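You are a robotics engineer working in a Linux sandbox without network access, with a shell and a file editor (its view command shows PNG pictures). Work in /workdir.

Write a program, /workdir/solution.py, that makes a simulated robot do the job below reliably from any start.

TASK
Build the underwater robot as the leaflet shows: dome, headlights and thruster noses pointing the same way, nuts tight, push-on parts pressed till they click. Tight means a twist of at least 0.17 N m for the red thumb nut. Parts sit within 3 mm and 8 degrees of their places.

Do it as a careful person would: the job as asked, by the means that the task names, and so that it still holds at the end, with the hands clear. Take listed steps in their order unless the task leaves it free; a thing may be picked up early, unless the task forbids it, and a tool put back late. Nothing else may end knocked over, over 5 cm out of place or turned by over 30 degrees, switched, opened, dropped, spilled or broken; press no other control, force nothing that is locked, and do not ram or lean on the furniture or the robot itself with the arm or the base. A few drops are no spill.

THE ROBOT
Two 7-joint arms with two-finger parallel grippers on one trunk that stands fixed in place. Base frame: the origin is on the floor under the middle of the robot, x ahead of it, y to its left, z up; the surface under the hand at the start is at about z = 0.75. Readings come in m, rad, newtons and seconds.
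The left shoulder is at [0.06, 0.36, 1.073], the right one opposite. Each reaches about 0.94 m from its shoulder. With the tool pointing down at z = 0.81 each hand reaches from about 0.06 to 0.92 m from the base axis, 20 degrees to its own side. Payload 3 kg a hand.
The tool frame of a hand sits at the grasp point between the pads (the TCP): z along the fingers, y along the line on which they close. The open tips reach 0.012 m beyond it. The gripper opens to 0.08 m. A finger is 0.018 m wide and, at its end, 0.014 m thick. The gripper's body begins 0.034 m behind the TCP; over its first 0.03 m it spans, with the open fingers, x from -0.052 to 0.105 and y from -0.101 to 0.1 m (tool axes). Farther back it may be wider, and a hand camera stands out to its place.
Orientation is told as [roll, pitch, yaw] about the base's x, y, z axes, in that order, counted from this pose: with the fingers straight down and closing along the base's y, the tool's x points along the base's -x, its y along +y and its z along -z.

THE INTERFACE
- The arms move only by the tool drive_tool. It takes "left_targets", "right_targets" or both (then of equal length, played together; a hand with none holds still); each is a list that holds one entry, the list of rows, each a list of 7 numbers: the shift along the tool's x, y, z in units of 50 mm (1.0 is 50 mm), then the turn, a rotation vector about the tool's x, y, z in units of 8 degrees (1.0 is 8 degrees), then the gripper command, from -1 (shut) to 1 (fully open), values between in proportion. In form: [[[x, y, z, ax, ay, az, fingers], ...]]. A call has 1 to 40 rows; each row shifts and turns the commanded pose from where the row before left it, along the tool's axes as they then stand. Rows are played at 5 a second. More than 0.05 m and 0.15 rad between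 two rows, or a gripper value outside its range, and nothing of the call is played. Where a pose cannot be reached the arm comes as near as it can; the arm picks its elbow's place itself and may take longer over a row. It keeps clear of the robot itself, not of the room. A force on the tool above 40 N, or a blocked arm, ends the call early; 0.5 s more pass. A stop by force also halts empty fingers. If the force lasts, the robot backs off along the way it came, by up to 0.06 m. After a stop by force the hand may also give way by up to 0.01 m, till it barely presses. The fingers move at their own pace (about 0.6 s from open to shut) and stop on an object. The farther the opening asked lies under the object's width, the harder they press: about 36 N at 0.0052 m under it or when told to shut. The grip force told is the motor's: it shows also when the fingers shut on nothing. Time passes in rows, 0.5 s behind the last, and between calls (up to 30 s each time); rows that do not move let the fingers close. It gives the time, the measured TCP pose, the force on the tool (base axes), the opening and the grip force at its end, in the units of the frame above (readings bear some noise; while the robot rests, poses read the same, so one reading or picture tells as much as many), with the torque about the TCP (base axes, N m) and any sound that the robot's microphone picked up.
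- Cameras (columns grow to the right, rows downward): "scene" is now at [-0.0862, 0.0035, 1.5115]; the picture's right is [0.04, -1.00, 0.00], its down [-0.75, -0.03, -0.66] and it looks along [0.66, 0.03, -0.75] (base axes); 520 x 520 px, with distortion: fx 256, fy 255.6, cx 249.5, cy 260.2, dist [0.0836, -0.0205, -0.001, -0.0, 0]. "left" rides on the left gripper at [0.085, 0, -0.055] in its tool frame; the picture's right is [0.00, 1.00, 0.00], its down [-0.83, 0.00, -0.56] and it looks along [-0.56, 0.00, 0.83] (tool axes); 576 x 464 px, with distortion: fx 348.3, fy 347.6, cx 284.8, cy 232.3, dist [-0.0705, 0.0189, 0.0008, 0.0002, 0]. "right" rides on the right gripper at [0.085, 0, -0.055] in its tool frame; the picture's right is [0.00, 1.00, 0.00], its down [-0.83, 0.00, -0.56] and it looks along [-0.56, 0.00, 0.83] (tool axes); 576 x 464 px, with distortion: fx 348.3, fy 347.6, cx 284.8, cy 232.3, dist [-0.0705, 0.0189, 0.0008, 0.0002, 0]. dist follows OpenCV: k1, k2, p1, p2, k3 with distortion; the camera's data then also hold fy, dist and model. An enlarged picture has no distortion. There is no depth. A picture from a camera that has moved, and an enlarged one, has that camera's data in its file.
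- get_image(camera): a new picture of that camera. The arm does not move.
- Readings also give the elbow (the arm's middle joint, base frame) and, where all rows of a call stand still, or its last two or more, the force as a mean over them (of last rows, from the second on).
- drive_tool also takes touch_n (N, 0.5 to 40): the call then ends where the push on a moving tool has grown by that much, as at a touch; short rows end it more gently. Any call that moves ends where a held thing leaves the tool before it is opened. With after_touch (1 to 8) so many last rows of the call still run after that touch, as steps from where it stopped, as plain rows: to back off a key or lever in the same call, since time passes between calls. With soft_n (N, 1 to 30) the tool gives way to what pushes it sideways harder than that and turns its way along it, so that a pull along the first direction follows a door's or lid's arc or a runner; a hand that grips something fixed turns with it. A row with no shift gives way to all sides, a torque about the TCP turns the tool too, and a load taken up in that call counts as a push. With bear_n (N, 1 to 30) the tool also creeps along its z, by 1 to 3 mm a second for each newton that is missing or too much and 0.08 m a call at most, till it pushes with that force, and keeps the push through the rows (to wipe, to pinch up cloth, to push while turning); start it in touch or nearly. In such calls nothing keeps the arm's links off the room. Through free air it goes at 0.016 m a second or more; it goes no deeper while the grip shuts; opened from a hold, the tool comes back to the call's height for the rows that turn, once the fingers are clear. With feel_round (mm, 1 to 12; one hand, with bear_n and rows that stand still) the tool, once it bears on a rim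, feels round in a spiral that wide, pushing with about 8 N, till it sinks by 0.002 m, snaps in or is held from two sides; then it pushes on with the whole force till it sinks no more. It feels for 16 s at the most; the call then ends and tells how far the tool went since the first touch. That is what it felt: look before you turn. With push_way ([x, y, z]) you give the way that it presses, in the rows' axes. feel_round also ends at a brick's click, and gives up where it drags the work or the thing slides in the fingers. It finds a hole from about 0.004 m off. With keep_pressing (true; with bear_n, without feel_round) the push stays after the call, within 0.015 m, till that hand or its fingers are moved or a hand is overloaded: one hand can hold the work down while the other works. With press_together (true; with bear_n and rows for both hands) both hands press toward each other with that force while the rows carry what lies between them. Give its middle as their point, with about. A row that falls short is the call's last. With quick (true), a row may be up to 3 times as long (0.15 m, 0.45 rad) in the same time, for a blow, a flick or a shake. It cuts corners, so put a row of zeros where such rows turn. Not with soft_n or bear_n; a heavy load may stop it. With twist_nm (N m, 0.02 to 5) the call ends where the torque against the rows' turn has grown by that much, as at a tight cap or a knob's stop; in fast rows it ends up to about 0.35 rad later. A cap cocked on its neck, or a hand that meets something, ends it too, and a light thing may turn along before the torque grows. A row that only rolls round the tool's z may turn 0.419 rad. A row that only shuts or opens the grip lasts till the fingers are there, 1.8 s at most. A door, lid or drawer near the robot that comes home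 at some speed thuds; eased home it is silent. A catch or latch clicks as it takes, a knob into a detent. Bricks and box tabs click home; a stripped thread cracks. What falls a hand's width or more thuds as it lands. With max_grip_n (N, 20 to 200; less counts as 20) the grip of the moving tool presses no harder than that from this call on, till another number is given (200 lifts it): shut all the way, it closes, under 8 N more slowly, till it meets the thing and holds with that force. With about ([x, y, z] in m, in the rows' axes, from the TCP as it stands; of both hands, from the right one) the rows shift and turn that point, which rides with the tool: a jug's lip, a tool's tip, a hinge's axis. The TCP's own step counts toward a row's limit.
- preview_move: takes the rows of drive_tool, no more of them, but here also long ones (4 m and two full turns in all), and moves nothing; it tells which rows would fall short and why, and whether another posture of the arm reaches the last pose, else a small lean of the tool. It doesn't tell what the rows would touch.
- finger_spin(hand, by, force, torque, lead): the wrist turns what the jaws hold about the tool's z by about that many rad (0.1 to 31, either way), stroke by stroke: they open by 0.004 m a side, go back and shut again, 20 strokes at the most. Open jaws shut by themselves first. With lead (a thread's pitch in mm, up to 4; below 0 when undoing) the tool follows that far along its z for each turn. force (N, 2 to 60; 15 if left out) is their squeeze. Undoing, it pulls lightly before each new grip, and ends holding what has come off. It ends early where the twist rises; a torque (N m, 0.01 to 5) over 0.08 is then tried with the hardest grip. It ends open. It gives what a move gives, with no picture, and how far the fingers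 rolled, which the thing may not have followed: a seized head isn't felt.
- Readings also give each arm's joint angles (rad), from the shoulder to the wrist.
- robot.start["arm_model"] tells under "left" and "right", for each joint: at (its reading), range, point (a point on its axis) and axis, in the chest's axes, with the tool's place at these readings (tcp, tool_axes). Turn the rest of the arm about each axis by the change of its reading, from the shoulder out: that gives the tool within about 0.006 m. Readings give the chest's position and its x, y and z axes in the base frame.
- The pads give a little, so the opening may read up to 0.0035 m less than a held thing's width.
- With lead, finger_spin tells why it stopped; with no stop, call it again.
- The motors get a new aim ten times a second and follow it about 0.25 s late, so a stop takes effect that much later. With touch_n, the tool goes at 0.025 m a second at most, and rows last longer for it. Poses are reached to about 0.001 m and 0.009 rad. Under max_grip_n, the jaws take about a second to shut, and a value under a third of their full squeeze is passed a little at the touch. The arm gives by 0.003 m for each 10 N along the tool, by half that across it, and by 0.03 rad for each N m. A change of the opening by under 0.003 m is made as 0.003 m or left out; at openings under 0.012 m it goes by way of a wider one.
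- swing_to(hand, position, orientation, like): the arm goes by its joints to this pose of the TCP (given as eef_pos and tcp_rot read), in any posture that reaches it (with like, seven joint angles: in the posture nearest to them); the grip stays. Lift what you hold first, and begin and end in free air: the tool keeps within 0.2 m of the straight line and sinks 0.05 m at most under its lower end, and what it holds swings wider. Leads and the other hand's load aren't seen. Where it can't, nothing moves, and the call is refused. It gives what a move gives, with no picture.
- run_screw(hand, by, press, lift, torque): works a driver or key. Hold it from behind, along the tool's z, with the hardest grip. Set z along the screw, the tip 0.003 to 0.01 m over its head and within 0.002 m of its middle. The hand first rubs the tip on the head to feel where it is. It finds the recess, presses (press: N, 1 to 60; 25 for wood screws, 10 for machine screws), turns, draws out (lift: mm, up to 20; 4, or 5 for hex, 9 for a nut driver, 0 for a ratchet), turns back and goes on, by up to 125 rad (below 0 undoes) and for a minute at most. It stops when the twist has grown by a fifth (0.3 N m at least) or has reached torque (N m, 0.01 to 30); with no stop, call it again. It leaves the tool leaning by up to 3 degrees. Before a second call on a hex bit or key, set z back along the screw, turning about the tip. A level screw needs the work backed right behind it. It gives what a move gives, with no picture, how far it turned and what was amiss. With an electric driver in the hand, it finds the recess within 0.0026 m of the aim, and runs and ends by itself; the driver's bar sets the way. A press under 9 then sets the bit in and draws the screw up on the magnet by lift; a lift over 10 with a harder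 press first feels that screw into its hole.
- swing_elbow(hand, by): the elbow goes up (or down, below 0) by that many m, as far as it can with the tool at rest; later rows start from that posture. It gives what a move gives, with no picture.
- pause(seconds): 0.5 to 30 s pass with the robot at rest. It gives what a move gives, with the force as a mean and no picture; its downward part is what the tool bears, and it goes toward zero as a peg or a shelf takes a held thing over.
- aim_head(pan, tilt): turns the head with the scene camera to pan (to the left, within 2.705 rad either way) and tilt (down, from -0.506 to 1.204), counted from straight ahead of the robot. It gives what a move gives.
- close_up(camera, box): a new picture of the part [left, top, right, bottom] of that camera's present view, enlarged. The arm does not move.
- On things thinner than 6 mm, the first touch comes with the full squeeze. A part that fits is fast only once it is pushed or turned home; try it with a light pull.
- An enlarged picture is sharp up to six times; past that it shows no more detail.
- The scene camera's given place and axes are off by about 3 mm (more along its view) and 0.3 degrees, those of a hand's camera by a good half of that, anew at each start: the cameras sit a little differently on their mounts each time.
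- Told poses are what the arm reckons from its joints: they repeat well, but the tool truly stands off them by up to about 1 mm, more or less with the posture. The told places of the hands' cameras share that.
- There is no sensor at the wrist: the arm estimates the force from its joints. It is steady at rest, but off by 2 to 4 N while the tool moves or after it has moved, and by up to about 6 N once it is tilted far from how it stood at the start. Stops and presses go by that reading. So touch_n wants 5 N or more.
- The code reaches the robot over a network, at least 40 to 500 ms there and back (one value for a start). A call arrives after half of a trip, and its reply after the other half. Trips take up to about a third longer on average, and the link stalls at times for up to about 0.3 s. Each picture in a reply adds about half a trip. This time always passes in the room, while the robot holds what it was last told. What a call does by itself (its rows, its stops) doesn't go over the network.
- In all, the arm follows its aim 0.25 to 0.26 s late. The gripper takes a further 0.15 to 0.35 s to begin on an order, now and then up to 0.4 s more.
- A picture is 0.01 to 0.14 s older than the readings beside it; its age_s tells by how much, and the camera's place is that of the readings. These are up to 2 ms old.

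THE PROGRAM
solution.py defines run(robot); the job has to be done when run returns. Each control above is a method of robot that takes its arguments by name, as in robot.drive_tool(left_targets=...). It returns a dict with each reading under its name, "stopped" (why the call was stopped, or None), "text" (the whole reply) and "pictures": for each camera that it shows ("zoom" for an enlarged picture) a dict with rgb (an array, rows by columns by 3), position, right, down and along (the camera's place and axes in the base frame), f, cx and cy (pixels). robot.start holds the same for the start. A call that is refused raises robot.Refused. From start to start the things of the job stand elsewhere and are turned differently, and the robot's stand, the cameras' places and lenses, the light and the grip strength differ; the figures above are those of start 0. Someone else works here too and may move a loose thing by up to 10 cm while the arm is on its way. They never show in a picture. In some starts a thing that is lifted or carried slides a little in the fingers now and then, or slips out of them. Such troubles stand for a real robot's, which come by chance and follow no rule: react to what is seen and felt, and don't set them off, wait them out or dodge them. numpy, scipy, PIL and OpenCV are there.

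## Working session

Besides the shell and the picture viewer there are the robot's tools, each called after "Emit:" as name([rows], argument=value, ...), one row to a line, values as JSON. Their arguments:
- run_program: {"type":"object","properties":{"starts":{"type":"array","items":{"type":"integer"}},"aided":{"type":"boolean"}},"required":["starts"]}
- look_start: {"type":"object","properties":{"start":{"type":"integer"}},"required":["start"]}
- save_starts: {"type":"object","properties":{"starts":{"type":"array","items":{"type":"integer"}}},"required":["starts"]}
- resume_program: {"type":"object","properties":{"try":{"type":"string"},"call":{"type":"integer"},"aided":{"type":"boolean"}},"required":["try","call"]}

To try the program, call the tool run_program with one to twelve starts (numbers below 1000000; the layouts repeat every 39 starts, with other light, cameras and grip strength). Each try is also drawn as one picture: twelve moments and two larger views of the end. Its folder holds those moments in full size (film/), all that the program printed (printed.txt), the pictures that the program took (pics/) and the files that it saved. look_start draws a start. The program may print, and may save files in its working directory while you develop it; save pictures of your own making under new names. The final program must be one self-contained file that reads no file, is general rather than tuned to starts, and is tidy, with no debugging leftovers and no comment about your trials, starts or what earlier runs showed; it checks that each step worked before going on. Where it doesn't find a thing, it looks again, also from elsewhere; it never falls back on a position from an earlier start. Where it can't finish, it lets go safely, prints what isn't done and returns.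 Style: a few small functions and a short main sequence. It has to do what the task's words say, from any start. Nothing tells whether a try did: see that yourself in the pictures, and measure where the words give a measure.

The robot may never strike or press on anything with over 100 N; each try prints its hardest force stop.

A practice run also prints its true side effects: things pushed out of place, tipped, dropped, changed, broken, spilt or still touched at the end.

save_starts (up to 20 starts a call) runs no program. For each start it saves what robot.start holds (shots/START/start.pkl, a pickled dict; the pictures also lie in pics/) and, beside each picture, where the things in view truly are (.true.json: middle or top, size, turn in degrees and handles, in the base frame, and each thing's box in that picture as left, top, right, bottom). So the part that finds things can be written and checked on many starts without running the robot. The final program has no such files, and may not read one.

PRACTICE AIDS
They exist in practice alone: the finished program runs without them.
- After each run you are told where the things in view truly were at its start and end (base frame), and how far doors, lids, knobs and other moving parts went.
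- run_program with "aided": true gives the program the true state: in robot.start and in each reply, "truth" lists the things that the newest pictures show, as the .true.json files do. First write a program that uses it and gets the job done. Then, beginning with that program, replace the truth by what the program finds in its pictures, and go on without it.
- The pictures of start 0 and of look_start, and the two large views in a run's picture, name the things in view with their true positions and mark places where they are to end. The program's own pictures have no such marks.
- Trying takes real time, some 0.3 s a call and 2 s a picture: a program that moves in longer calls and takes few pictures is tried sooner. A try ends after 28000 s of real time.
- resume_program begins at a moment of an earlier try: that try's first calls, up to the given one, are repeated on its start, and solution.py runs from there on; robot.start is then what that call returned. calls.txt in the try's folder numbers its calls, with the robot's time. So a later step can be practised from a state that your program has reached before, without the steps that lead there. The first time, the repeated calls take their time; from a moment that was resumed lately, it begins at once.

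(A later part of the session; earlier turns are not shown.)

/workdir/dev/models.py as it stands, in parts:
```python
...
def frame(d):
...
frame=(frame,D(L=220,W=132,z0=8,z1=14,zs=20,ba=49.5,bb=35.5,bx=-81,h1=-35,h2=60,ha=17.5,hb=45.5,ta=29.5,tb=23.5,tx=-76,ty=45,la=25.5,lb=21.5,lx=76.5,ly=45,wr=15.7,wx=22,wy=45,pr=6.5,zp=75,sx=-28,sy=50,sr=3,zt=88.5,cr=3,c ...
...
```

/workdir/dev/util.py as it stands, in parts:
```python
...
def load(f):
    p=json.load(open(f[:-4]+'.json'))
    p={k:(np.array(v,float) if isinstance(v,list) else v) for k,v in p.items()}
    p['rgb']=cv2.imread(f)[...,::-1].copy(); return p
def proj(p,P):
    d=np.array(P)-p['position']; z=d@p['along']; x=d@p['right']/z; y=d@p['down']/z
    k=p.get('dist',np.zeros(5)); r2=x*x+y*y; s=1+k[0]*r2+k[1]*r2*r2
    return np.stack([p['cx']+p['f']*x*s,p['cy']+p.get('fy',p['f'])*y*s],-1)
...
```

View /workdir/pics/a.png

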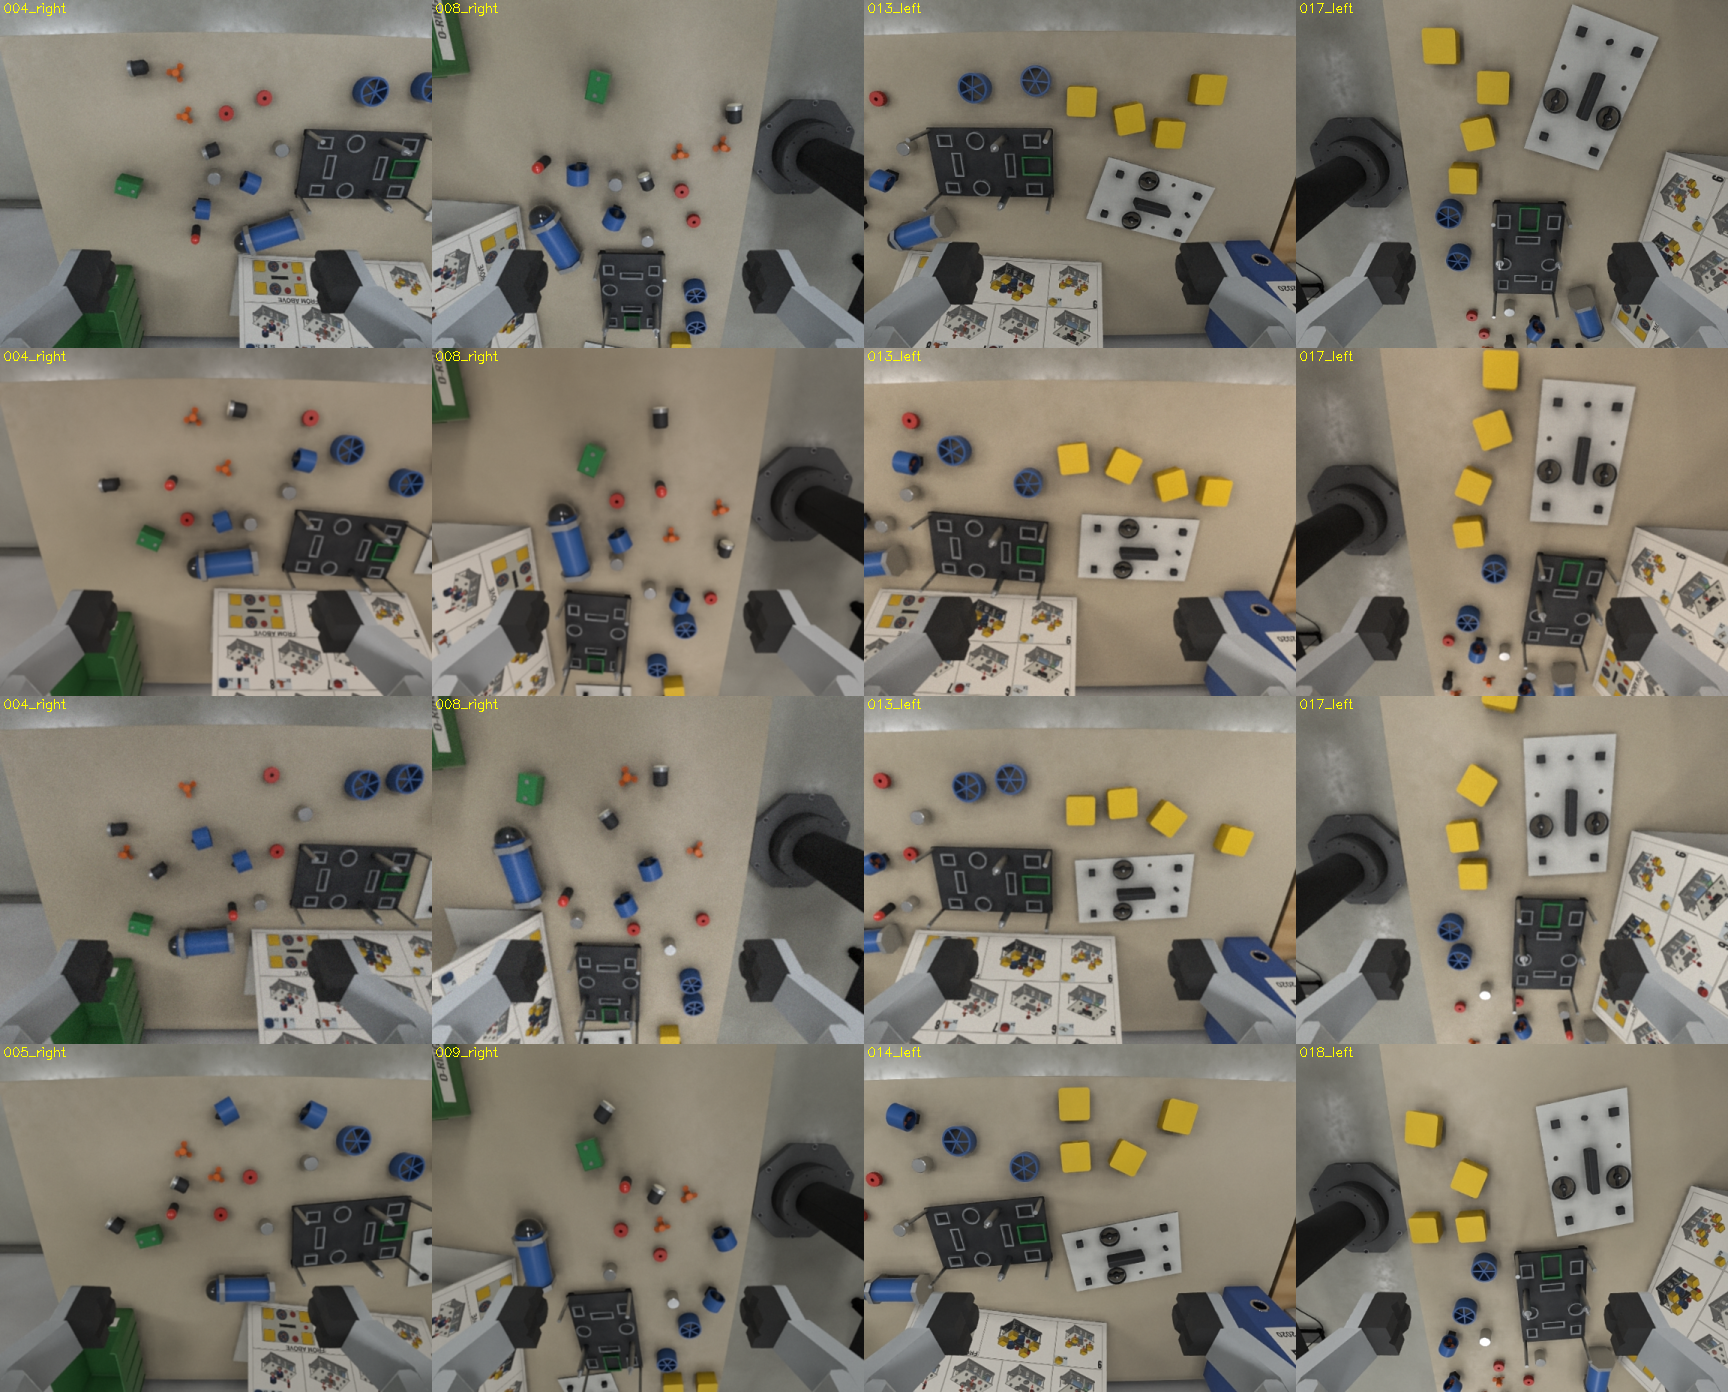

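```bash
cd /workdir; cat > dev/col.py <<'E'
import sys; sys.path.insert(0,'/workdir/dev')
from util import *
S=[1,2,3,5,7,9,10,12,14,15,17,19]
import collections
D=collections.defaultdict(list)
for s in S:
    tr=json.load(open(f'shots/{s}/pics/000_scene.true.json'))['things']
    for f in sorted(glob.glob(f'runs/008_start{s}/pics/0*.png')):
        if '/000_' in f: continue
        p=load(f); L=np.log(cv2.GaussianBlur(p['rgb'].astype(np.float32),(0,0),.8)+6)
        F=np.dstack([L[...,0]-L[...,1],L[...,2]-L[...,1],L.max(-1)])
        g=np.stack(np.meshgrid(np.arange(.57,.88,.01),np.arange(-.42,.5,.01),[.75]),-1).reshape(-1,3); q=proj(p,g).round().astype(int); q=q[(q>0).all(1)&(q<[575,320]).all(1)]
        t=np.median(F[q[:,1],q[:,0]],0); D['tab_abs'].append(t)
        for x in F[q[::7,1],q[::7,0]]-t: D['table'].append(x)
        for th in tr:
            c=np.array(th['centre']); c[2]=th['foot_top_z'][1]-.001; y=np.radians(th['yaw']); ax=np.array([np.cos(y),np.sin(y),0])
            n=th['name']
            c+={'red thumb nut':.007,'vehicle deck':.06,'pressure hull':-.01,'thruster':-.004,'headlight':-.003}.get(n,0)*ax
            if n=='vehicle deck': c[2]=.754
            if n=='vehicle frame': c[2]=.763
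            if (c-p['position'])@p['along']<.05: continue
            u,v=proj(p,c).round().astype(int)
            if 5<u<570 and 5<v<315: D[n].append(F[v,u]-t)
np.set_printoptions(precision=2,suppress=True)
for k,v in D.items():
    v=np.array(v); pc=[15,50,85] if k=='table' else [2,50,98]; print(f'{k:16s}',len(v),'u',np.percentile(v[:,0],pc),'v',np.percentile(v[:,1],pc),'l',np.percentile(v[:,2],pc))
E
python3 dev/col.py
```

```text
tab_abs          48 u [0.04 0.06 0.1 ] v [-0.2  -0.13 -0.1 ] l [4.85 5.   5.13]
table            11396 u [-0.06 -0.    0.01] v [-0.02  0.    0.11] l [-0.46  0.    0.11]
vehicle frame    24 u [-0.09 -0.07 -0.04] v [0.12 0.16 0.2 ] l [-1.12 -1.02 -0.89]
ballast weight   59 u [-0.08 -0.07 -0.05] v [0.11 0.13 0.14] l [-0.24 -0.13 -0.04]
battery pack     24 u [-0.93 -0.89 -0.7 ] v [-0.41 -0.39 -0.3 ] l [-0.31 -0.26 -0.17]
thruster         50 u [-0.58 -0.47 -0.33] v [0.48 0.57 0.63] l [-0.13 -0.02  0.04]
headlight        48 u [-0.1  -0.07 -0.04] v [0.13 0.15 0.19] l [-1.17 -0.94 -0.73]
red thumb nut    57 u [0.6  0.79 1.01] v [0.03 0.08 0.1 ] l [-0.07  0.11  0.19]
propeller        24 u [0.42 0.55 0.62] v [-0.62 -0.39 -0.22] l [0.11 0.25 0.33]
propeller guard  34 u [-0.51 -0.38 -0.29] v [0.48 0.54 0.61] l [-0.52 -0.22 -0.04]
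pressure hull    21 u [-0.61 -0.57 -0.49] v [0.58 0.62 0.64] l [-0.18 -0.08 -0.02]
vehicle deck     23 u [-0.07 -0.06 -0.06] v [0.09 0.1  0.11] l [0.05 0.12 0.26]
float            48 u [0.1  0.11 0.12] v [-1.26 -1.02 -0.92] l [0.19 0.29 0.33]
```

```bash
cd /workdir; cat > dev/ortho.py <<'E'
import sys; sys.path.insert(0,'/workdir/dev')
from util import *
out=[]
for s in [1,2,3,5,7,9,10,12,14,15,17,19]:
    fs=[f for f in sorted(glob.glob(f'runs/008_start{s}/pics/0*.png')) if '/000_' not in f]
    x,y=np.meshgrid(np.arange(1.1,.48,-.0025),np.arange(.7,-.6,-.0025),indexing='ij'); P=np.dstack([x,y,0*x+.75]); ims=[]
    for f in (fs[0],fs[2]):
        p=load(f); q=proj(p,P).astype(np.float32); ims.append(cv2.remap(p['rgb'][...,::-1],q[...,0],q[...,1],1))
    im=np.where((y<0.05)[...,None],ims[0],ims[1]).copy()
    for a in (.55,.9,1.): cv2.line(im,(0,int((1.1-a)/.0025)),(999,int((1.1-a)/.0025)),(0,255,255))
    for a in (-.5,0,.5): cv2.line(im,(int((.7-a)/.0025),0),(int((.7-a)/.0025),999),(0,255,255))
    cv2.putText(im,str(s),(5,240),0,.6,(0,0,255),2); out.append(im)
cv2.imwrite('pics/a.png',np.vstack([np.hstack(out[i:i+3]) for i in range(0,12,3)]))
E
python3 dev/ortho.py
```

```text
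(no output)
```

View /workdir/pics/a.png

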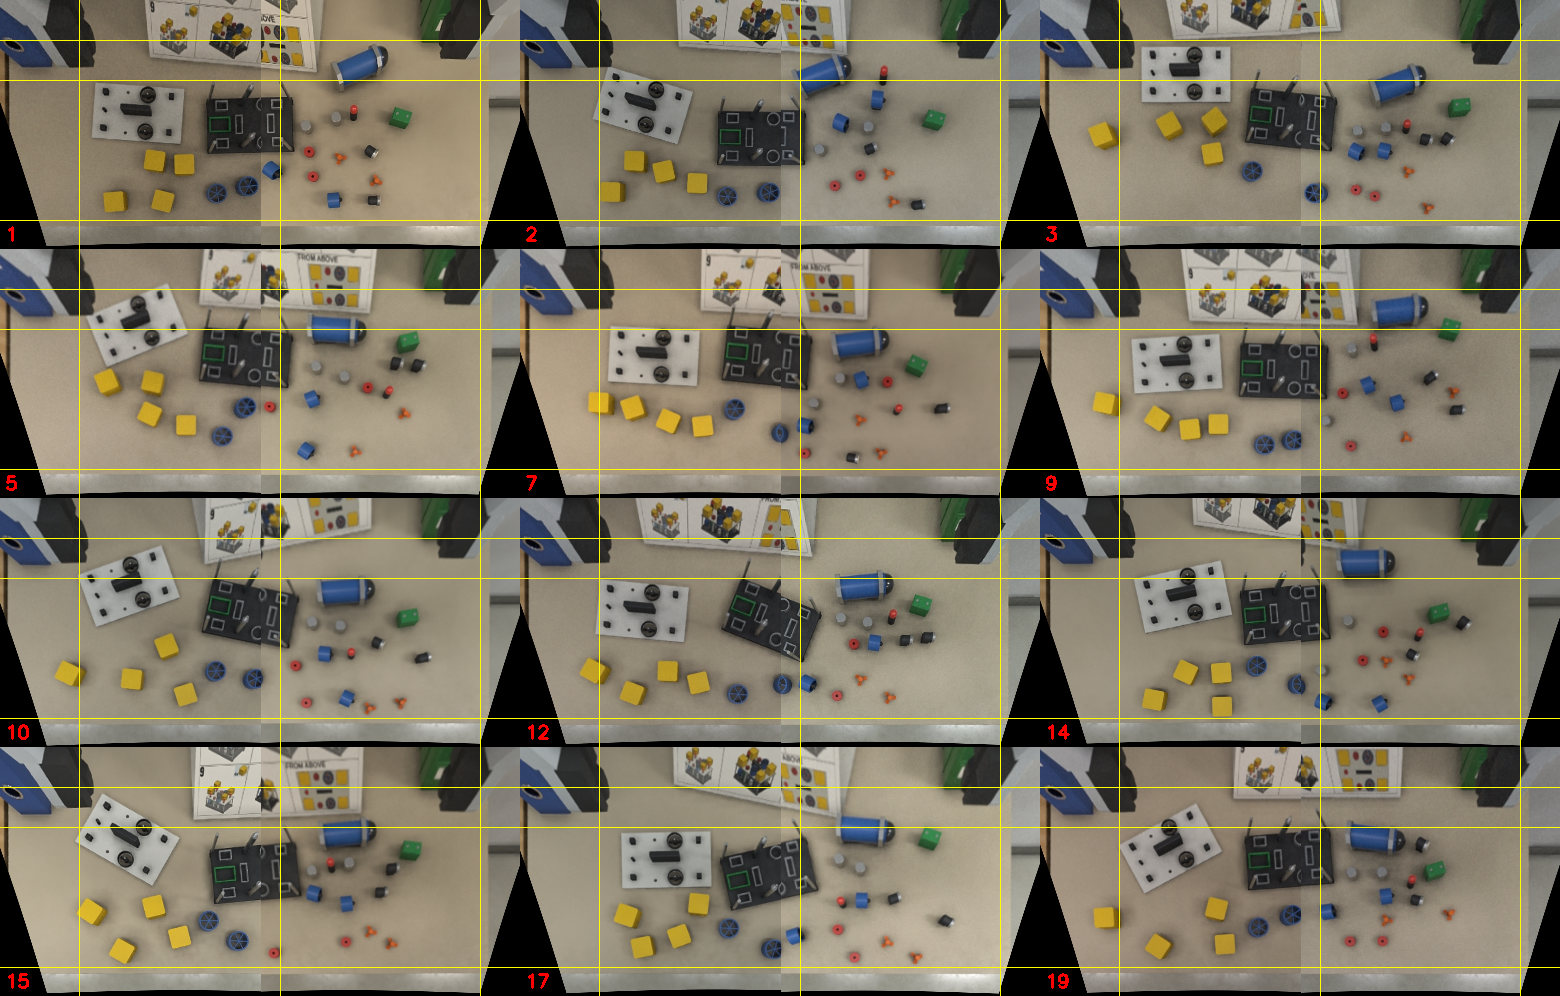

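```bash
mkdir -p /workdir/src; cd /workdir; cat > src/1_shapes.py <<'E'
"""Builds the underwater robot kit in the order of its leaflet.

Every part has a small solid model.  Parts are found by their colours, measured by fitting the
model's edges to the hand cameras' pictures, and moved with grasps that are checked for reach and
clearance.  The frame is first carried to where both arms can work on it with the fingers down.
"""
from functools import cached_property, lru_cache
from itertools import product

import cv2
import numpy as np
from numpy.linalg import inv, norm
from scipy.spatial.transform import Rotation

MM = 0.001
TABLE = 0.75
DOWN = np.diag([-1.0, 1.0, -1.0, 1.0])
UNKNOWN, BARE, GREY, DARK, BLUE, GREEN, YELLOW, ORANGE, RED, SHINY = range(10)


class Trouble(Exception):
    """A step did not go as planned; it may be tried again."""


# ---------------------------------------------------------------- poses

def unit(v):
    return v / np.maximum(norm(v, axis=-1, keepdims=True), 1e-12)


def wrap(angle, period=2 * np.pi):
    return (angle + period / 2) % period - period / 2


def pose(place=(0, 0, 0), turn=(0, 0, 0)):
    T = np.eye(4)
    T[:3, :3] = cv2.Rodrigues(np.array(turn, float))[0]
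    T[:3, 3] = place
    return T


def flat(x=0, y=0, z=0, yaw=0):
    return pose((x, y, z), (0, 0, yaw))


def apply(T, points):
    return points @ T[:3, :3].T + T[:3, 3]


def turn_of(T):
    return Rotation.from_matrix(T[:3, :3]).as_rotvec()


def yaw_of(T):
    return np.arctan2(T[1, 0] - T[0, 1], T[0, 0] + T[1, 1])


def lean_of(T):
    return np.arccos(np.clip(T[2, 2], -1, 1))


def apart(A, B):
    return norm(A[:3, 3] - B[:3, 3])


# ---------------------------------------------------------------- solid models (drawn in mm)

def circle(r, n=24, phase=0.5):
    a = (np.arange(n) + phase) * 2 * np.pi / n
    return r * np.c_[np.cos(a), np.sin(a)]


def rect(a, b, rounding=0):
    corners = np.array([[1, 1], [-1, 1], [-1, -1], [1, -1]]) * [a / 2 - rounding, b / 2 - rounding]
    return np.repeat(corners, 4, 0) + circle(rounding, 16) if rounding else corners


def loft(colour, sections, at=(0, 0), axis="z", edges="all", placed=np.eye(4)):
    """A convex solid through outlines at heights along z or x; edges tells which of them show."""
    rings = np.array([np.c_[outline + at, np.full(len(outline), h)] for outline, h in sections]) * MM
    return colour, apply(placed, rings if axis == "z" else rings[..., [2, 0, 1]]), edges


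def prism(colour, outline, low, high, *where, **how):
    return loft(colour, [(outline, low), (outline, high)], *where, **how)


def lathe(colour, profile, *where, **how):
    return loft(colour, [(circle(r), h) for r, h in profile], *where, **how)


def dome(r, base, height):
    return [(r * np.cos(a), base + height * np.sin(a)) for a in np.linspace(0, 1.4, 5)]


class Model:
    """Convex solids, kept as their bounding planes and as sample points along their edges."""

    def __init__(self, solids):
        self.colours = np.array([colour for colour, _, _ in solids] + [UNKNOWN])
        self.planes, edges, shown = [], [], []
        for _, rings, which in solids:
            ahead = np.roll(rings, -1, 1)
            side = unit(np.cross(ahead[1:] - rings[:-1], rings[1:] - ahead[:-1]))
            cap = np.tile(unit(np.cross(rings[0, 1] - rings[0, 0], rings[0, 2] - rings[0, 1])), (1, rings.shape[1], 1))
            bands = np.vstack([-cap, side, cap])
            normals = bands.reshape(-1, 3)[rings.shape[1] - 1:1 - rings.shape[1]]
            self.planes.append((normals, (rings.reshape(-1, 3) @ normals.T).max(0) - 0.1 * MM))
            around = np.concatenate([rings, ahead, bands[:-1], bands[1:]], -1).reshape(-1, 12)
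            along = np.concatenate([rings[:-1], rings[1:], side, np.roll(side, 1, 1)], -1).reshape(-1, 12)
            edges += [along, around[:-rings.shape[1]], around[-rings.shape[1]:]]
            shown += [which == "all"] * (len(along) + len(around) - rings.shape[1]) + [which != "none"] * rings.shape[1]
        edges = np.vstack(edges)
        corners = np.vstack([edges[:, :3], edges[:, 3:6]])
        self.centre = (corners.min(0) + corners.max(0)) / 2
        self.radius = norm(corners - self.centre, axis=1).max()
        run = edges[:, 3:6] - edges[:, :3]
        counts = np.ceil(norm(run, axis=1) / (1.0 * MM + self.radius / 80)).astype(int)
        edge = np.repeat(np.arange(len(edges)), counts)
        share = np.concatenate([(np.arange(n) + 0.5) / n for n in counts])
        points = edges[edge, :3] + run[edge] * share[:, None]
        self.cloud = points[np.unique(np.round(points / (2.5 * MM)), axis=0, return_index=True)[1]]
        keep = np.array(shown)[edge]
        self.points, edge = points[keep], edge[keep]
        self.tangents, self.faces = unit(run)[edge], edges[edge, 6:].reshape(-1, 2, 3)
        self.sharp = (self.faces[:, 0] * self.faces[:, 1]).sum(1) < 0.8

    def cast(self, eye, rays):
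        """For each ray, the multiple of it at which it first meets a solid, and that solid's colour."""
        first, solid = np.full(len(rays), np.inf), np.full(len(rays), -1)
        near = np.flatnonzero(norm(np.cross(unit(rays), self.centre - eye), axis=1) < self.radius)
        for k, (normals, offsets) in enumerate(self.planes if len(near) else ()):
            slope = rays[near] @ normals.T + 1e-12
            t = (offsets - normals @ eye) / slope
            enter, leave = np.where(slope < 0, t, 0).max(1), np.where(slope > 0, t, np.inf).min(1)
            hit = (enter < leave) & (enter < first[near])
            first[near[hit]], solid[near[hit]] = enter[hit], k
        return first, self.colours[solid]

    def hides(self, eye, points):
        rays = points - eye
        return self.cast(eye, rays)[0] < 1 - 0.5 * MM / norm(rays, axis=1)

    def outline(self, eye):
        """Indices of the edge points that show from eye."""
        front = (self.faces * (eye - self.points)[:, None]).sum(-1) > 0
        i = np.flatnonzero((front[:, 0] != front[:, 1]) | (front[:, 0] & self.sharp))
        return i[~self.hides(eye, self.points[i])]


def frame_solids():
    solids = [prism(DARK, rect(220, 132), 7.2, 13), prism(DARK, rect(216, 128), 0, 7.2, edges="none")]
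    sockets = [(GREEN, rect(49.5, 35.5), (-81, 0))] + [(GREY, rect(17.5, 45.3), (x, 0)) for x in (-35.4, 59.5)]
    for s in (1, -1):
        sockets += [(GREY, rect(29.5, 23.5), (-76, s * 45)), (GREY, rect(25.5, 21.5), (76, s * 45)),
                    (GREY, circle(15.85), (22, s * 45))]
        solids += [prism(SHINY, circle(6.5), 13, 76, (-28, s * 50)),
                   lathe(SHINY, [(3, 76), (3, 88), (2, 89)], (-28, s * 50))]
        solids += [prism(SHINY, circle(3.5), 13, 76, (x, s * 61)) for x in (-105, 105)]
    for colour, outline, at in sockets:
        hollow = outline * (1 - 3.5 / abs(outline).max(0))
        solids += [prism(colour, outline, 13, 22, at, edges="top"), prism(DARK, hollow, 21, 22.1, at, edges="none")]
    return solids


def deck_solids():
    solids = [prism(GREY, rect(220, 136), 0, 4), prism(DARK, circle(3.9), 4, 15, (-80, 0)),
              loft(DARK, [(rect(70, 14, 2), 4), (rect(70, 14, 2), 32), (rect(67, 11, 2), 34)], edges="none")]
    for s in (1, -1):
        solids += [prism(DARK, circle(19.45), 4, 9.5, (22, s * 45)),
                   prism(SHINY, circle(3.9), 3, 4.1, (-28, s * 50), edges="top")]
        solids += [prism(DARK, rect(11.8, 11.8), 4, 14.8, (x, s * 44)) for x in (-80, 80)]
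    return solids


def hull_solids():
    half = np.array([[19.1, 6.2], [26.1, 15.4], [26.1, 43.7], [14, 56.7]])
    flange = np.vstack([half, half[::-1] * [-1, 1]])
    solids = [prism(BLUE, circle(23.6), -45, 58.1, (0, 30.3), "x"), lathe(DARK, dome(22.6, 58.1, 22.3), (0, 30.3), "x")]
    for x in (-47.6, 47.6):
        solids += [prism(SHINY, flange, x - 5.05, x + 5.05, (0, 0), "x"), prism(SHINY, rect(10.1, 38), 0, 6.2, (x, 0))]
    return solids


def propeller_solids():
    blades = [prism(ORANGE, circle(5.8, 6, 0), -0.5, 0.5, placed=flat(yaw=a) @ pose((0.0106, 0, 0.0047), (0.32, 0, 0)))
              for a in np.radians([0, 120, 240])]
    return [lathe(ORANGE, [(6.15, 0), (6.15, 17.5), (4.65, 19)])] + blades


def guard_solids():
    spokes = [prism(BLUE, rect(40, 2.3), 27, 28.2, edges="top", placed=flat(yaw=a)) for a in np.radians([0, 60, 120])]
    return [prism(BLUE, circle(23.15), 0, 28), prism(SHINY, circle(20), 27, 28.1, edges="top")] + spokes


@lru_cache
def fingers(gap_mm):
    """Both fingers, a little oversize, in the tool's frame."""
    outer = [(15.5, 13), (15.5, -6), (28, -22), (28, -36)]
    return Model([loft(DARK, [(rect(22, b - a) + [0, s * (gap_mm + a + b) / 2], z) for a, b, z in sections])
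                  for s in (1, -1) for sections in ([(-1, b, z) for b, z in outer[1::-1]],
                                                    [(10, 28, -36), (7, 17, -6)], [(10, 28, -36), (10, 28, -21)])])


class Kind:
    """A kind of part.  It looks the same from `sides` directions about its upright axis (0: round).

    grips lists the ways to hold it as (x, z, width, heading): the grasp point, the width between
    the pads (mm) and the heading of the hand (degrees).  The first `fitting` serve to fit it.
    """

    def __init__(self, name, count, colour, sides, solids, grips, fitting=1):
        self.name, self.count, self.colour, self.sides = name, count, colour, sides
        self.model, self.grips, self.fitting = Model(solids), grips, fitting


FRAME = Kind("frame", 1, DARK, 1, frame_solids(), [])
DECK = Kind("deck", 1, GREY, 1, deck_solids(), [(0, 25, 14, 0), (0, 26, 70, 90)])
HULL = Kind("pressure hull", 1, BLUE, 1, hull_solids(), [(-12, 38, 47, 0)])
GUARD = Kind("propeller guard", 2, BLUE, 6, guard_solids(), [(0, 29, 46, None)])
FLOAT = Kind("float", 4, YELLOW, 4, [prism(YELLOW, rect(46, 46, 5), 0, 32)], [(0, 30, 46, 0), (0, 30, 46, 90)], 2)
THRUSTER = Kind("thruster", 2, BLUE, 1,
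                [prism(BLUE, circle(18), -13, 13, (0, 31), "x"), prism(DARK, rect(22, 16), 0, 14),
                 prism(SHINY, circle(14.5), -13.1, 13.1, (0, 31), "x"),
                 lathe(DARK, [(5.9, 13), (4.7, 16), (1.5, 20)], (0, 31), "x")],
                [(0, 51, 26, 90), (0, 34, 36, 0)])
BATTERY = Kind("battery pack", 1, GREEN, 2,
               [loft(GREEN, [(rect(42, 28), 0), (rect(42, 28), 31.8), (rect(38, 24), 33.8)])]
               + [prism(SHINY, circle(2.6), 33.8, 35.2, (x, 0)) for x in (-12, 12)],
               [(0, 33, 28, 0), (0, 33, 42, 90)], 2)
BEACON = Kind("beacon", 1, RED, 0, [prism(DARK, circle(9), 0, 35), lathe(RED, [(8.75, 35)] + dome(8.75, 39.6, 10.9))],
              [(0, 30, 18, None)])
NUT = Kind("thumb nut", 2, RED, 0,
           [prism(RED, circle(12.1), 4.6, 14.9), prism(RED, circle(7), 0, 4.6, edges="none"),
            prism(SHINY, circle(3.3), 14, 15, edges="top")], [(0, 18.5, 24, None)])
PROPELLER = Kind("propeller", 2, ORANGE, 3, propeller_solids(), [(0, 21, 12, None)])
HEADLIGHT = Kind("headlight", 2, DARK, 1,
                 [lathe(DARK, [(8, -12), (11, -9), (11, 9)], (0, 25), "x"), prism(DARK, rect(18, 14), 0, 15.5),
                  prism(GREY, circle(12.55), 9, 14.8, (0, 25), "x"), prism(SHINY, circle(10.5), 14.8, 15.1, (0, 25), "x")],
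                 [(-1.5, 31, 22, 0)])
WEIGHT = Kind("ballast weight", 2, GREY, 0,
              [lathe(SHINY, [(12, 0), (12, 27), (11, 28)]), prism(GREY, circle(11), 27, 28.1, edges="none")],
              [(0, 24, 24, None)])
KINDS = [FRAME, DECK, HULL, GUARD, FLOAT, THRUSTER, BATTERY, BEACON, NUT, PROPELLER, HEADLIGHT, WEIGHT]


class Thing:
    """One part.  It stands at T, or, once fitted, sits at `seat` on its `base`."""

    def __init__(self, kind, T):
        self.kind, self.model, self.seat, self.base = kind, kind.model, T, None

    @property
    def T(self):
        return self.seat if self.base is None else self.base.T @ self.seat

    @T.setter
    def T(self, T):
        self.seat = T if self.base is None else inv(self.base.T) @ T

    @property
    def middle(self):
        return apply(self.T, self.model.centre)

    @property
    def cloud(self):
        return apply(self.T, self.model.cloud)


E
cat > src/2_vision.py <<'E'
# ---------------------------------------------------------------- seeing

class View:
    """A picture with its camera's pose T; blinds are the (model, pose) pairs of the fingers in it."""

    def __init__(self, picture, mount=np.eye(4), blinds=()):
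        axes = np.c_[picture["right"], picture["down"], picture["along"]]
        self.told = pose(picture["position"], turn_of(axes))
        self.T, self.blinds = self.told @ mount, list(blinds)
        self.focal = np.array([picture["f"], picture.get("fy", picture["f"])])
        self.centre = np.array([picture["cx"], picture["cy"]])
        self.lens = np.array(picture.get("dist", np.zeros(5)), float)
        self.image = cv2.GaussianBlur(picture["rgb"].astype(np.float32), (0, 0), 0.8)
        self.size = np.array(self.image.shape[1::-1])

    @property
    def eye(self):
        return self.T[:3, 3]

    def pixels(self, points):
        P = apply(inv(self.T), points)
        u = np.clip(P[..., :2] / np.maximum(P[..., 2:], MM), -1.3, 1.3)
        r2, p = (u * u).sum(-1, keepdims=True), self.lens[[3, 2]]
        u = u * (1 + self.lens[0] * r2 + self.lens[1] * r2 ** 2 + 2 * (u @ p)[..., None]) + p * r2
        return self.centre + self.focal * u

    def ground(self, pixels, z=TABLE):
        """Where the rays through these pixels come down to the height z."""
        u = cv2.undistortPoints(((pixels - self.centre) / self.focal).reshape(-1, 1, 2), np.eye(3), self.lens)[:, 0]
        rays = np.c_[u, np.ones(len(u))] @ self.T[:3, :3].T
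        return self.eye + rays * (z - self.eye[2]) / np.minimum(rays[:, 2:], -0.01)

    def sample(self, image, pixels, mode=cv2.INTER_LINEAR):
        return cv2.remap(image, pixels.astype(np.float32), None, mode)

    def shows(self, points, others=()):
        """Which points are in the picture and hidden neither by the fingers nor by other things."""
        q = self.pixels(points)
        seen = (q > 3).all(1) & (q < self.size - 4).all(1)
        for model, T in self.blinds + [(thing.model, thing.T) for thing in others]:
            seen[seen] = ~model.hides(apply(inv(T), self.eye), apply(inv(T), points[seen]))
        return seen

    def blank(self, image, model, T, border=1):
        """Marks the pixels of a model as UNKNOWN."""
        for rings in model.rings:
            hull = cv2.convexHull(self.pixels(apply(T, rings.reshape(-1, 3))).round().astype(np.int32))
            cv2.fillConvexPoly(image, hull, UNKNOWN)
            cv2.polylines(image, [hull], True, UNKNOWN, border)

    @cached_property
    def tints(self):
        """Per pixel the logarithms of red/green, blue/green and brightness, counted from the table's."""
        log = np.log(self.image + 6)
        tints = np.dstack([log[..., 0] - log[..., 1], log[..., 2] - log[..., 1], log.max(-1)])
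        grid = np.array(list(product(np.arange(0.56, 0.9, 0.01), np.arange(-0.45, 0.55, 0.01), [TABLE])))
        table = self.sample(tints, self.pixels(grid[self.shows(grid)])[None])[0]
        for _ in range(2):
            table = table[norm((table - np.median(table, 0)) * [1, 1, 0.2], axis=1).argsort()[:len(table) * 3 // 4]]
        return tints - np.median(table, 0)

    @cached_property
    def colours(self):
        red, blue, light = self.tints.transpose(2, 0, 1)
        tests = [blue + 0.4 * np.maximum(light, -1) > 0.33 - 0.4 * np.minimum(light, 0) * -1, ]
        tests = [(BLUE, (blue > 0.33) & (red < -0.2)), (GREEN, (red < -0.33) & (blue < 0.05)),
                 (RED, (red > 0.33) & (blue > -0.1)), (ORANGE, red > 0.27), (YELLOW, blue < -0.45),
                 (DARK, light < -0.62), (GREY, blue - red > 0.095)]
        colours = np.select([test for _, test in tests], [colour for colour, _ in tests], BARE).astype(np.uint8)
        for model, T in self.blinds:
            self.blank(colours, model, T, 5)
        return colours


def edge_offsets(view, points, tangents, reach):
    """Looks across each model edge, up to `reach` to both sides, for the edge in the picture.

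    Returns how far off each point is (m), in which direction, and how clear the edge is (0 to 1).
    """
    q = view.pixels(points)
    along = unit(view.pixels(points + 0.1 * MM * tangents) - q)
    across = along[:, ::-1] * [1, -1]
    P = apply(inv(view.T), points)
    scale = P[:, 2] / view.focal[0]
    width = max(2.0, reach / np.median(scale))
    steps = np.arange(-2 * np.ceil(width) - 2, 2 * np.ceil(width) + 3) / 2
    lines = q[:, None] + across[:, None] * steps[:, None]
    profile = np.sqrt(sum(view.sample(view.image, lines + k * along[:, None]) for k in (-1.5, 0, 1.5)) / 3 + 10)
    slope = norm(profile[:, 2:] - profile[:, :-2], axis=-1)
    before, here, after, steps = slope[:, :-2], slope[:, 1:-1], slope[:, 2:], steps[2:-2]
    peaks = np.where((here >= before) & (here > after), here, 0)
    best = np.arange(len(q)), (np.sqrt(peaks) * np.exp(-0.8 * (steps / width) ** 2)).argmax(1)
    shift = (before - after)[best] / np.minimum((before - 2 * here + after)[best], -1e-6)
    normals = np.c_[across, -(across * P[:, :2]).sum(1) / P[:, 2]] @ view.T[:3, :3].T
    return -(steps[best[1]] + np.clip(shift, -1, 1) / 4) * scale, normals, np.clip(peaks[best] / 0.25, 0, 1) ** 2


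def solve(jacobian, misses, weights, softness, now, doubt):
    """One robust least-squares step for parameters that are `now` off their prior, known to `doubt`."""
    step = np.zeros(len(now))
    for _ in range(5):
        w = weights / (1 + ((misses + jacobian @ step) / softness) ** 2) ** 2 / (0.8 * MM) ** 2
        step = -np.linalg.solve(jacobian.T * w @ jacobian + np.diag(doubt ** -2.0),
                                jacobian.T @ (w * misses) + now / doubt ** 2)
    return step


def motion_rows(frame, points, normals):
    """How the points move along their normals with a small shift and turn of this frame."""
    normals = normals @ frame[:3, :3]
    return np.c_[normals, np.cross(apply(inv(frame), points), normals)]


STANDING = np.array([20 * MM, 20 * MM, 0.5 * MM, 0.001, 0.001, 0.3])
REACHES = np.array([4, 3, 2, 1.5, 1, 0.7, 0.5]) * MM


def fit_edges(view, model, T, others=(), doubt=STANDING, axes=None, reaches=REACHES, start=None):
    """Moves a model from T, as far as `doubt` allows in `axes`, till its edges lie on the picture's.

    Returns the pose and the share of the edges that the picture confirms.
    """
    axes = pose(apply(T, model.centre)) if axes is None else axes
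    local, x = inv(axes) @ T, np.zeros(6) if start is None else np.array(start, float)
    for k, reach in enumerate(reaches):
        moved = axes @ pose(x[:3], x[3:])
        T = moved @ local
        if k % 3 == 0:
            i = model.outline(apply(inv(T), view.eye))
            i = i[view.shows(apply(T, model.points[i]), others)]
            if len(i) < 20:
                return T, 0.0
        points = apply(T, model.points[i])
        misses, normals, clear = edge_offsets(view, points, model.tangents[i] @ T[:3, :3].T, reach)
        pixel = norm(points.mean(0) - view.eye) / view.focal[0]
        rows = motion_rows(pose(moved[:3, 3], turn_of(axes)), points, normals)
        x += solve(rows, misses, clear, max(0.5 * reach, 0.7 * pixel), x, doubt)
    return axes @ pose(x[:3], x[3:]) @ local, np.mean(clear * (abs(misses) < 0.2 * MM + pixel))


def fit_mount(views, thing, others):
    """The error of a hand camera's told pose, from pictures of one thing with the wrist turned."""
    x, T0, model = np.zeros(12), thing.T, thing.model
    doubt = np.r_[[1.5 * MM] * 3, [0.003] * 3, STANDING]
    for reach in REACHES:
        T, found = T0 @ pose(x[6:9], x[9:]), []
        for view in views:
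            view.T = view.told @ pose(x[:3], x[3:6])
            i = model.outline(apply(inv(T), view.eye))
            i = i[view.shows(apply(T, model.points[i]), others)]
            points = apply(T, model.points[i])
            misses, normals, clear = edge_offsets(view, points, model.tangents[i] @ T[:3, :3].T, reach)
            found.append(np.c_[-motion_rows(view.T, points, normals), motion_rows(T, points, normals), misses, clear])
        found = np.vstack(found)
        x += solve(found[:, :12], found[:, 12], found[:, 13], max(0.5 * reach, 0.4 * MM), x, doubt)
    return pose(x[:3], x[3:6]), T0 @ pose(x[6:9], x[9:])


def agreement():
    """Reward for seeing a colour (column) where a model has a colour (row)."""
    table = 2 * np.eye(10) - 1
    for a, b in [(DARK, GREY), (BLUE, DARK), (GREEN, DARK), (RED, ORANGE), (RED, DARK)]:
        table[a, b] = table[b, a] = -0.2
    table[SHINY] = table[:, UNKNOWN] = 0
    return table


AGREEMENT = agreement()


def match_colours(view, colours, kind, T, anchors=None):
    """Scores (up to 1) a part at T against the colours, or shifted so that it covers each anchor.

    Returns the best score and the pose that goes with it.
    """
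    model, n = kind.model, 40 if kind.model.radius > 0.1 else 22
    eye, middle = apply(inv(T), view.eye), apply(T, model.centre)
    u = unit(np.cross(model.centre - eye, [0.6, 0.8, 0]))
    grid = np.linspace(-1.2, 1.2, n) * model.radius
    spots = (model.centre + grid[:, None, None] * u + grid[:, None] * unit(np.cross(model.centre - eye, u))).reshape(-1, 3)
    labels = model.cast(eye, spots - eye)[1]
    inside = labels != UNKNOWN
    used = cv2.dilate(inside.reshape(n, n).astype(np.uint8), np.ones((5, 5))).ravel() > 0
    labels, q, inside = labels[used], view.pixels(apply(T, spots[used])), inside[used]
    rewards = AGREEMENT[labels]
    rewards[~inside] = 0.3 * (np.arange(10) == BARE) - 1.0 * (np.arange(10) == kind.colour)
    rewards /= np.sqrt(np.bincount(labels)[labels])[:, None]
    main = q[labels == kind.colour] if (labels == kind.colour).any() else q
    shifts = np.zeros((1, 2)) if anchors is None else anchors - main.mean(0)
    seen = view.sample(colours, q + shifts[:, None], cv2.INTER_NEAREST)
    full = rewards.max(1)
    scores = rewards[np.arange(len(q)), seen].sum(1) / np.maximum((seen != UNKNOWN) @ full, 0.7 * full.sum())
    best = scores.argmax()
    return scores[best], pose(view.ground(view.pixels(middle) + shifts[best], middle[2])[0] - middle) @ T


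def search(view, colours, kind, rest=np.eye(4)):
    """Likely poses of this kind of part in the picture, best first; rest is how it lies."""
    size = kind.model.radius
    mask = cv2.morphologyEx((colours == kind.colour).astype(np.uint8), cv2.MORPH_OPEN, np.ones((3, 3)))
    count, blobs, stats, middles = cv2.connectedComponentsWithStats(cv2.dilate(mask, np.ones((5, 5))))
    period = 2 * np.pi / (max(kind.sides, 1) if rest[2, 2] > 0.9 else 1)
    yaws = -np.pi / 2 + np.arange(-period / 2, period / 2, 0.13 if size > 0.1 else 0.26)
    centre, found = apply(rest, kind.model.centre), []
    for blob in range(1, count):
        at = view.ground(middles[blob], TABLE + centre[2])[0]
        span = size * view.focal[0] / norm(at - view.eye)
        if not (0.5 < at[0] < 1.02 and abs(at[1]) < 0.7 and stats[blob, cv2.CC_STAT_AREA] > 0.3 * span ** 2):
            continue
        step = int(np.clip(span / 7, 1, 6))
        x, y, w, h = stats[blob, :4]
        filled = cv2.dilate((blobs[y:y + h, x:x + w] == blob).astype(np.uint8), np.ones((int(span) // 2 + 1,) * 2))
        anchors = np.argwhere(filled[::step, ::step])[:, ::-1] * step + [x, y]
        anchors = anchors[norm(anchors - middles[blob], axis=1).argsort()[:900 if max(w, h) > 2 * span else 150]]
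        tries = [match_colours(view, colours, kind, flat(*at, yaw) @ pose(-centre) @ rest, anchors)
                 for yaw in (yaws if kind.sides or rest[2, 2] < 0.9 else [0])]
        found += sorted(tries, key=lambda t: -t[0])[:4]
    return sorted(found, key=lambda t: -t[0])


def detect(view, kind, others):
    """The best-fitting part of this kind that is none of the others, with its score."""
    colours = view.colours.copy()
    for thing in others:
        view.blank(colours, thing.model, thing.T, 3)
    best = 0, None
    for score, T in search(view, colours, kind)[:6]:
        if score > 0.25:
            T, edges = fit_edges(view, kind.model, T, others, reaches=np.r_[kind.model.radius / 12, REACHES])
            score = match_colours(view, colours, kind, T)[0]
            if 0.7 * score + 0.3 * edges > best[0]:
                best = 0.7 * score + 0.3 * edges, Thing(kind, T), score, edges
    return best


E
python3 - <<'E'
import re
s=open('/workdir/src/1_shapes.py').read()
s=s.replace("        self.planes, edges, shown = [], [], []","        self.rings = [rings for _, rings, _ in solids]\n        self.planes, edges, shown = [], [], []")
s=s.replace('''    outer = [(15.5, 13), (15.5, -6), (28, -22), (28, -36)]
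    return Model([loft(DARK, [(rect(22, b - a) + [0, s * (gap_mm + a + b) / 2], z) for a, b, z in sections])
                  for s in (1, -1) for sections in ([(-1, b, z) for b, z in outer[1::-1]],
                                                    [(10, 28, -36), (7, 17, -6)], [(10, 28, -36), (10, 28, -21)])])
''','''    pieces = [[(-1, 16, -8), (-1, 16, 13)], [(11, 28, -36), (11, 28, -22), (6, 17, -7)]]
    return Model([loft(DARK, [(rect(22, b - a) + [0, s * (gap_mm + a + b) / 2], z) for a, b, z in piece])
                  for s in (1, -1) for piece in pieces])
''')
open('/workdir/src/1_shapes.py','w').write(s)
s=open('/workdir/src/2_vision.py').read()
s=re.sub(r"        tests = \[blue \+ 0.4.*\n","",s)
open('/workdir/src/2_vision.py','w').write(s)
E
cat > dev/tdet.py <<'E'
import sys,time; sys.path.insert(0,'/workdir/dev')
from util import load,glob,json
exec(open('src/1_shapes.py').read()+open('src/2_vision.py').read())
NM={'vehicle frame':'frame','vehicle deck':'deck','red thumb nut':'thumb nut'}
def mkview(f):
    v=View(load(f)); cam=np.eye(4); cam[:3,:3]=np.c_[[0,1,0],[-.828,0,-.5605],[-.5605,0,.828]]; cam[:3,3]=[.085,0,-.055]
    v.blinds=[(fingers(80),v.T@inv(cam))]; return v
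import collections; acc=collections.defaultdict(list); rej=collections.defaultdict(list); out=[]
for s in map(int,sys.argv[1:]):
    tr=json.load(open(f'shots/{s}/pics/000_scene.true.json'))['things']
    for f in [f for f in sorted(glob.glob(f'runs/008_start{s}/pics/0*.png')) if '/000_' not in f]:
        v=mkview(f); things=[]; t0=time.time(); im=v.image[...,::-1].astype(np.uint8).copy()
        for k in KINDS:
            for j in range(k.count+1):
                b=detect(v,k,things)
                if b[0]<0.55 or j==k.count:
                    if b[1]: rej[k.name].append((round(b[0],2),s,f[-13:-4],b[1].middle[:2].round(2).tolist()))
                    break
                th=b[1]; things.append(th); c=[t for t in tr if NM.get(t['name'],t['name'])==k.name]
                e=min([(round(1000*norm(th.middle[:2]-t['centre'][:2]),1),round(np.degrees(wrap(yaw_of(th.T)-np.radians(t['yaw']),2*np.pi/k.sides))) if k.sides else 0) for t in c] or [(99,0)])
                acc[k.name].append((b[0],b[2],b[3],*e))
                if (e[0]>5 and len(c)==k.count) or (e[0]<10 and abs(e[1])>10): print('bad',s,f[-13:],k.name,np.round(acc[k.name][-1],2))
                for q in v.pixels(apply(th.T,k.model.points[k.model.outline(apply(inv(th.T),v.eye))])): cv2.circle(im,tuple(q.round().astype(int).tolist()),0,(255,0,255))
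        out.append(im)
print('last time',time.time()-t0)
for k,a in acc.items():
    a=np.array(a); g=a[a[:,3]<10]; print(f'{k:16s}',len(a),'score',np.percentile(a[:,0],[0,10,50]).round(2),'col',np.median(a[:,1]).round(2),'edge',np.median(a[:,2]).round(2),'err',np.median(g[:,3]) if len(g) else '', 'rej',sorted(rej[k])[::-1][:2])
cv2.imwrite('pics/a.png',np.vstack([np.hstack(out[i:i+2]) for i in (0,2)]))
E
time python3 dev/tdet.py 2 7 9
```

```text
bad 2 008_right.png thruster [   0.82    0.83    0.8    10.   -179.  ]
bad 2 /013_left.png ballast weight [  0.59   0.58   0.63 190.2    0.  ]
bad 2 /017_left.png thumb nut [0.93 0.9  0.99 5.9  0.  ]
bad 2 /017_left.png thumb nut [0.9  0.87 0.98 5.9  0.  ]
bad 2 /017_left.png ballast weight [0.88 0.84 0.98 7.2  0.  ]
bad 7 004_right.png thruster [  0.75   0.75   0.73   6.4  178.  ]
bad 7 008_right.png propeller guard [  0.63   0.62   0.66   0.3  -29.  ]
bad 7 /013_left.png headlight [   0.56    0.54    0.61  349.   -179.  ]
bad 7 /017_left.png headlight [ 0.72  0.67  0.84  5.7  -3.  ]
bad 9 004_right.png frame [0.82 0.81 0.84 6.3  0.  ]
bad 9 008_right.png propeller guard [ 0.64  0.61  0.69  5.7  13.  ]
bad 9 008_right.png thruster [   0.76    0.79    0.69    3.7  -178.  ]
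bad 9 008_right.png thruster [   0.73    0.79    0.58    4.   -179.  ]
bad 9 /013_left.png thruster [  0.71   0.74   0.61   5.   -25.  ]
bad 9 /017_left.png thruster [ 0.58  0.53  0.69 11.2  -7.  ]
bad 9 /017_left.png thumb nut [0.9  0.87 0.99 8.1  0.  ]
bad 9 /017_left.png thumb nut [0.75 0.65 1.   8.4  0.  ]
bad 9 /017_left.png ballast weight [0.91 0.89 0.94 6.2  0.  ]
bad 9 /017_left.png ballast weight [0.88 0.86 0.92 8.5  0.  ]
last time 5.1426990032196045
frame            12 score [0.71 0.74 0.8 ] col 0.78 edge 0.86 err 3.2 rej []
pressure hull    9 score [0.66 0.67 0.76] col 0.78 edge 0.7 err 3.4 rej [(np.float64(0.52), 9, '008_right', [0.62, 0.08]), (np.float64(0.48), 9, '/013_left', [0.92, -0.18])]
propeller guard  23 score [0.59 0.63 0.7 ] col 0.65 edge 0.81 err 3.25 rej [(np.float64(0.56), 7, '/017_left', [0.86, -0.19]), (np.float64(0.53), 7, '008_right', [0.64, 0.05])]
thruster         18 score [0.58 0.66 0.78] col 0.8 edge 0.78 err 3.4000000000000004 rej [(np.float64(0.68), 7, '008_right', [0.64, 0.04]), (np.float64(0.47), 7, '/017_left', [0.76, -0.15])]
battery pack     6 score [0.78 0.79 0.85] col 0.85 edge 0.85 err 2.1 rej [(np.float64(0.52), 2, '008_right', [1.02, -0.36]), (np.float64(0.5), 9, '008_right', [1.02, -0.36])]
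beacon           8 score [0.69 0.72 0.83] col 0.78 edge 0.91 err  rej [(np.float64(0.41), 9, '004_right', [0.6, -0.08]), (np.float64(0.41), 9, '/017_left', [0.74, -0.01])]
thumb nut        21 score [0.75 0.85 0.91] col 0.87 edge 0.99 err 3.4 rej []
propeller        15 score [0.63 0.71 0.84] col 0.83 edge 0.87 err 2.6 rej []
headlight        15 score [0.56 0.66 0.77] col 0.73 edge 0.84 err 2.65 rej [(np.float64(0.55), 9, '008_right', [0.95, 0.18]), (np.float64(0.55), 9, '004_right', [0.91, -0.02])]
ballast weight   24 score [0.59 0.86 0.91] col 0.94 edge 0.86 err 3.6 rej [(np.float64(0.73), 7, '008_right', [0.77, 0.24]), (np.float64(0.72), 2, '008_right', [0.86, 0.25])]
float            26 score [0.85 0.88 0.94] col 0.93 edge 0.97 err 2.6 rej [(np.float64(0.41), 9, '/017_left', [0.71, 0.52])]
deck             6 score [0.94 0.94 0.95] col 0.96 edge 0.94 err 2.3499999999999996 rej [(np.float64(0.41), 9, '004_right', [0.81, -0.59]), (np.float64(0.41), 2, '004_right', [0.81, -0.59])]
real	1m40.988s
user	1m53.640s
sys	0m1.054s
```

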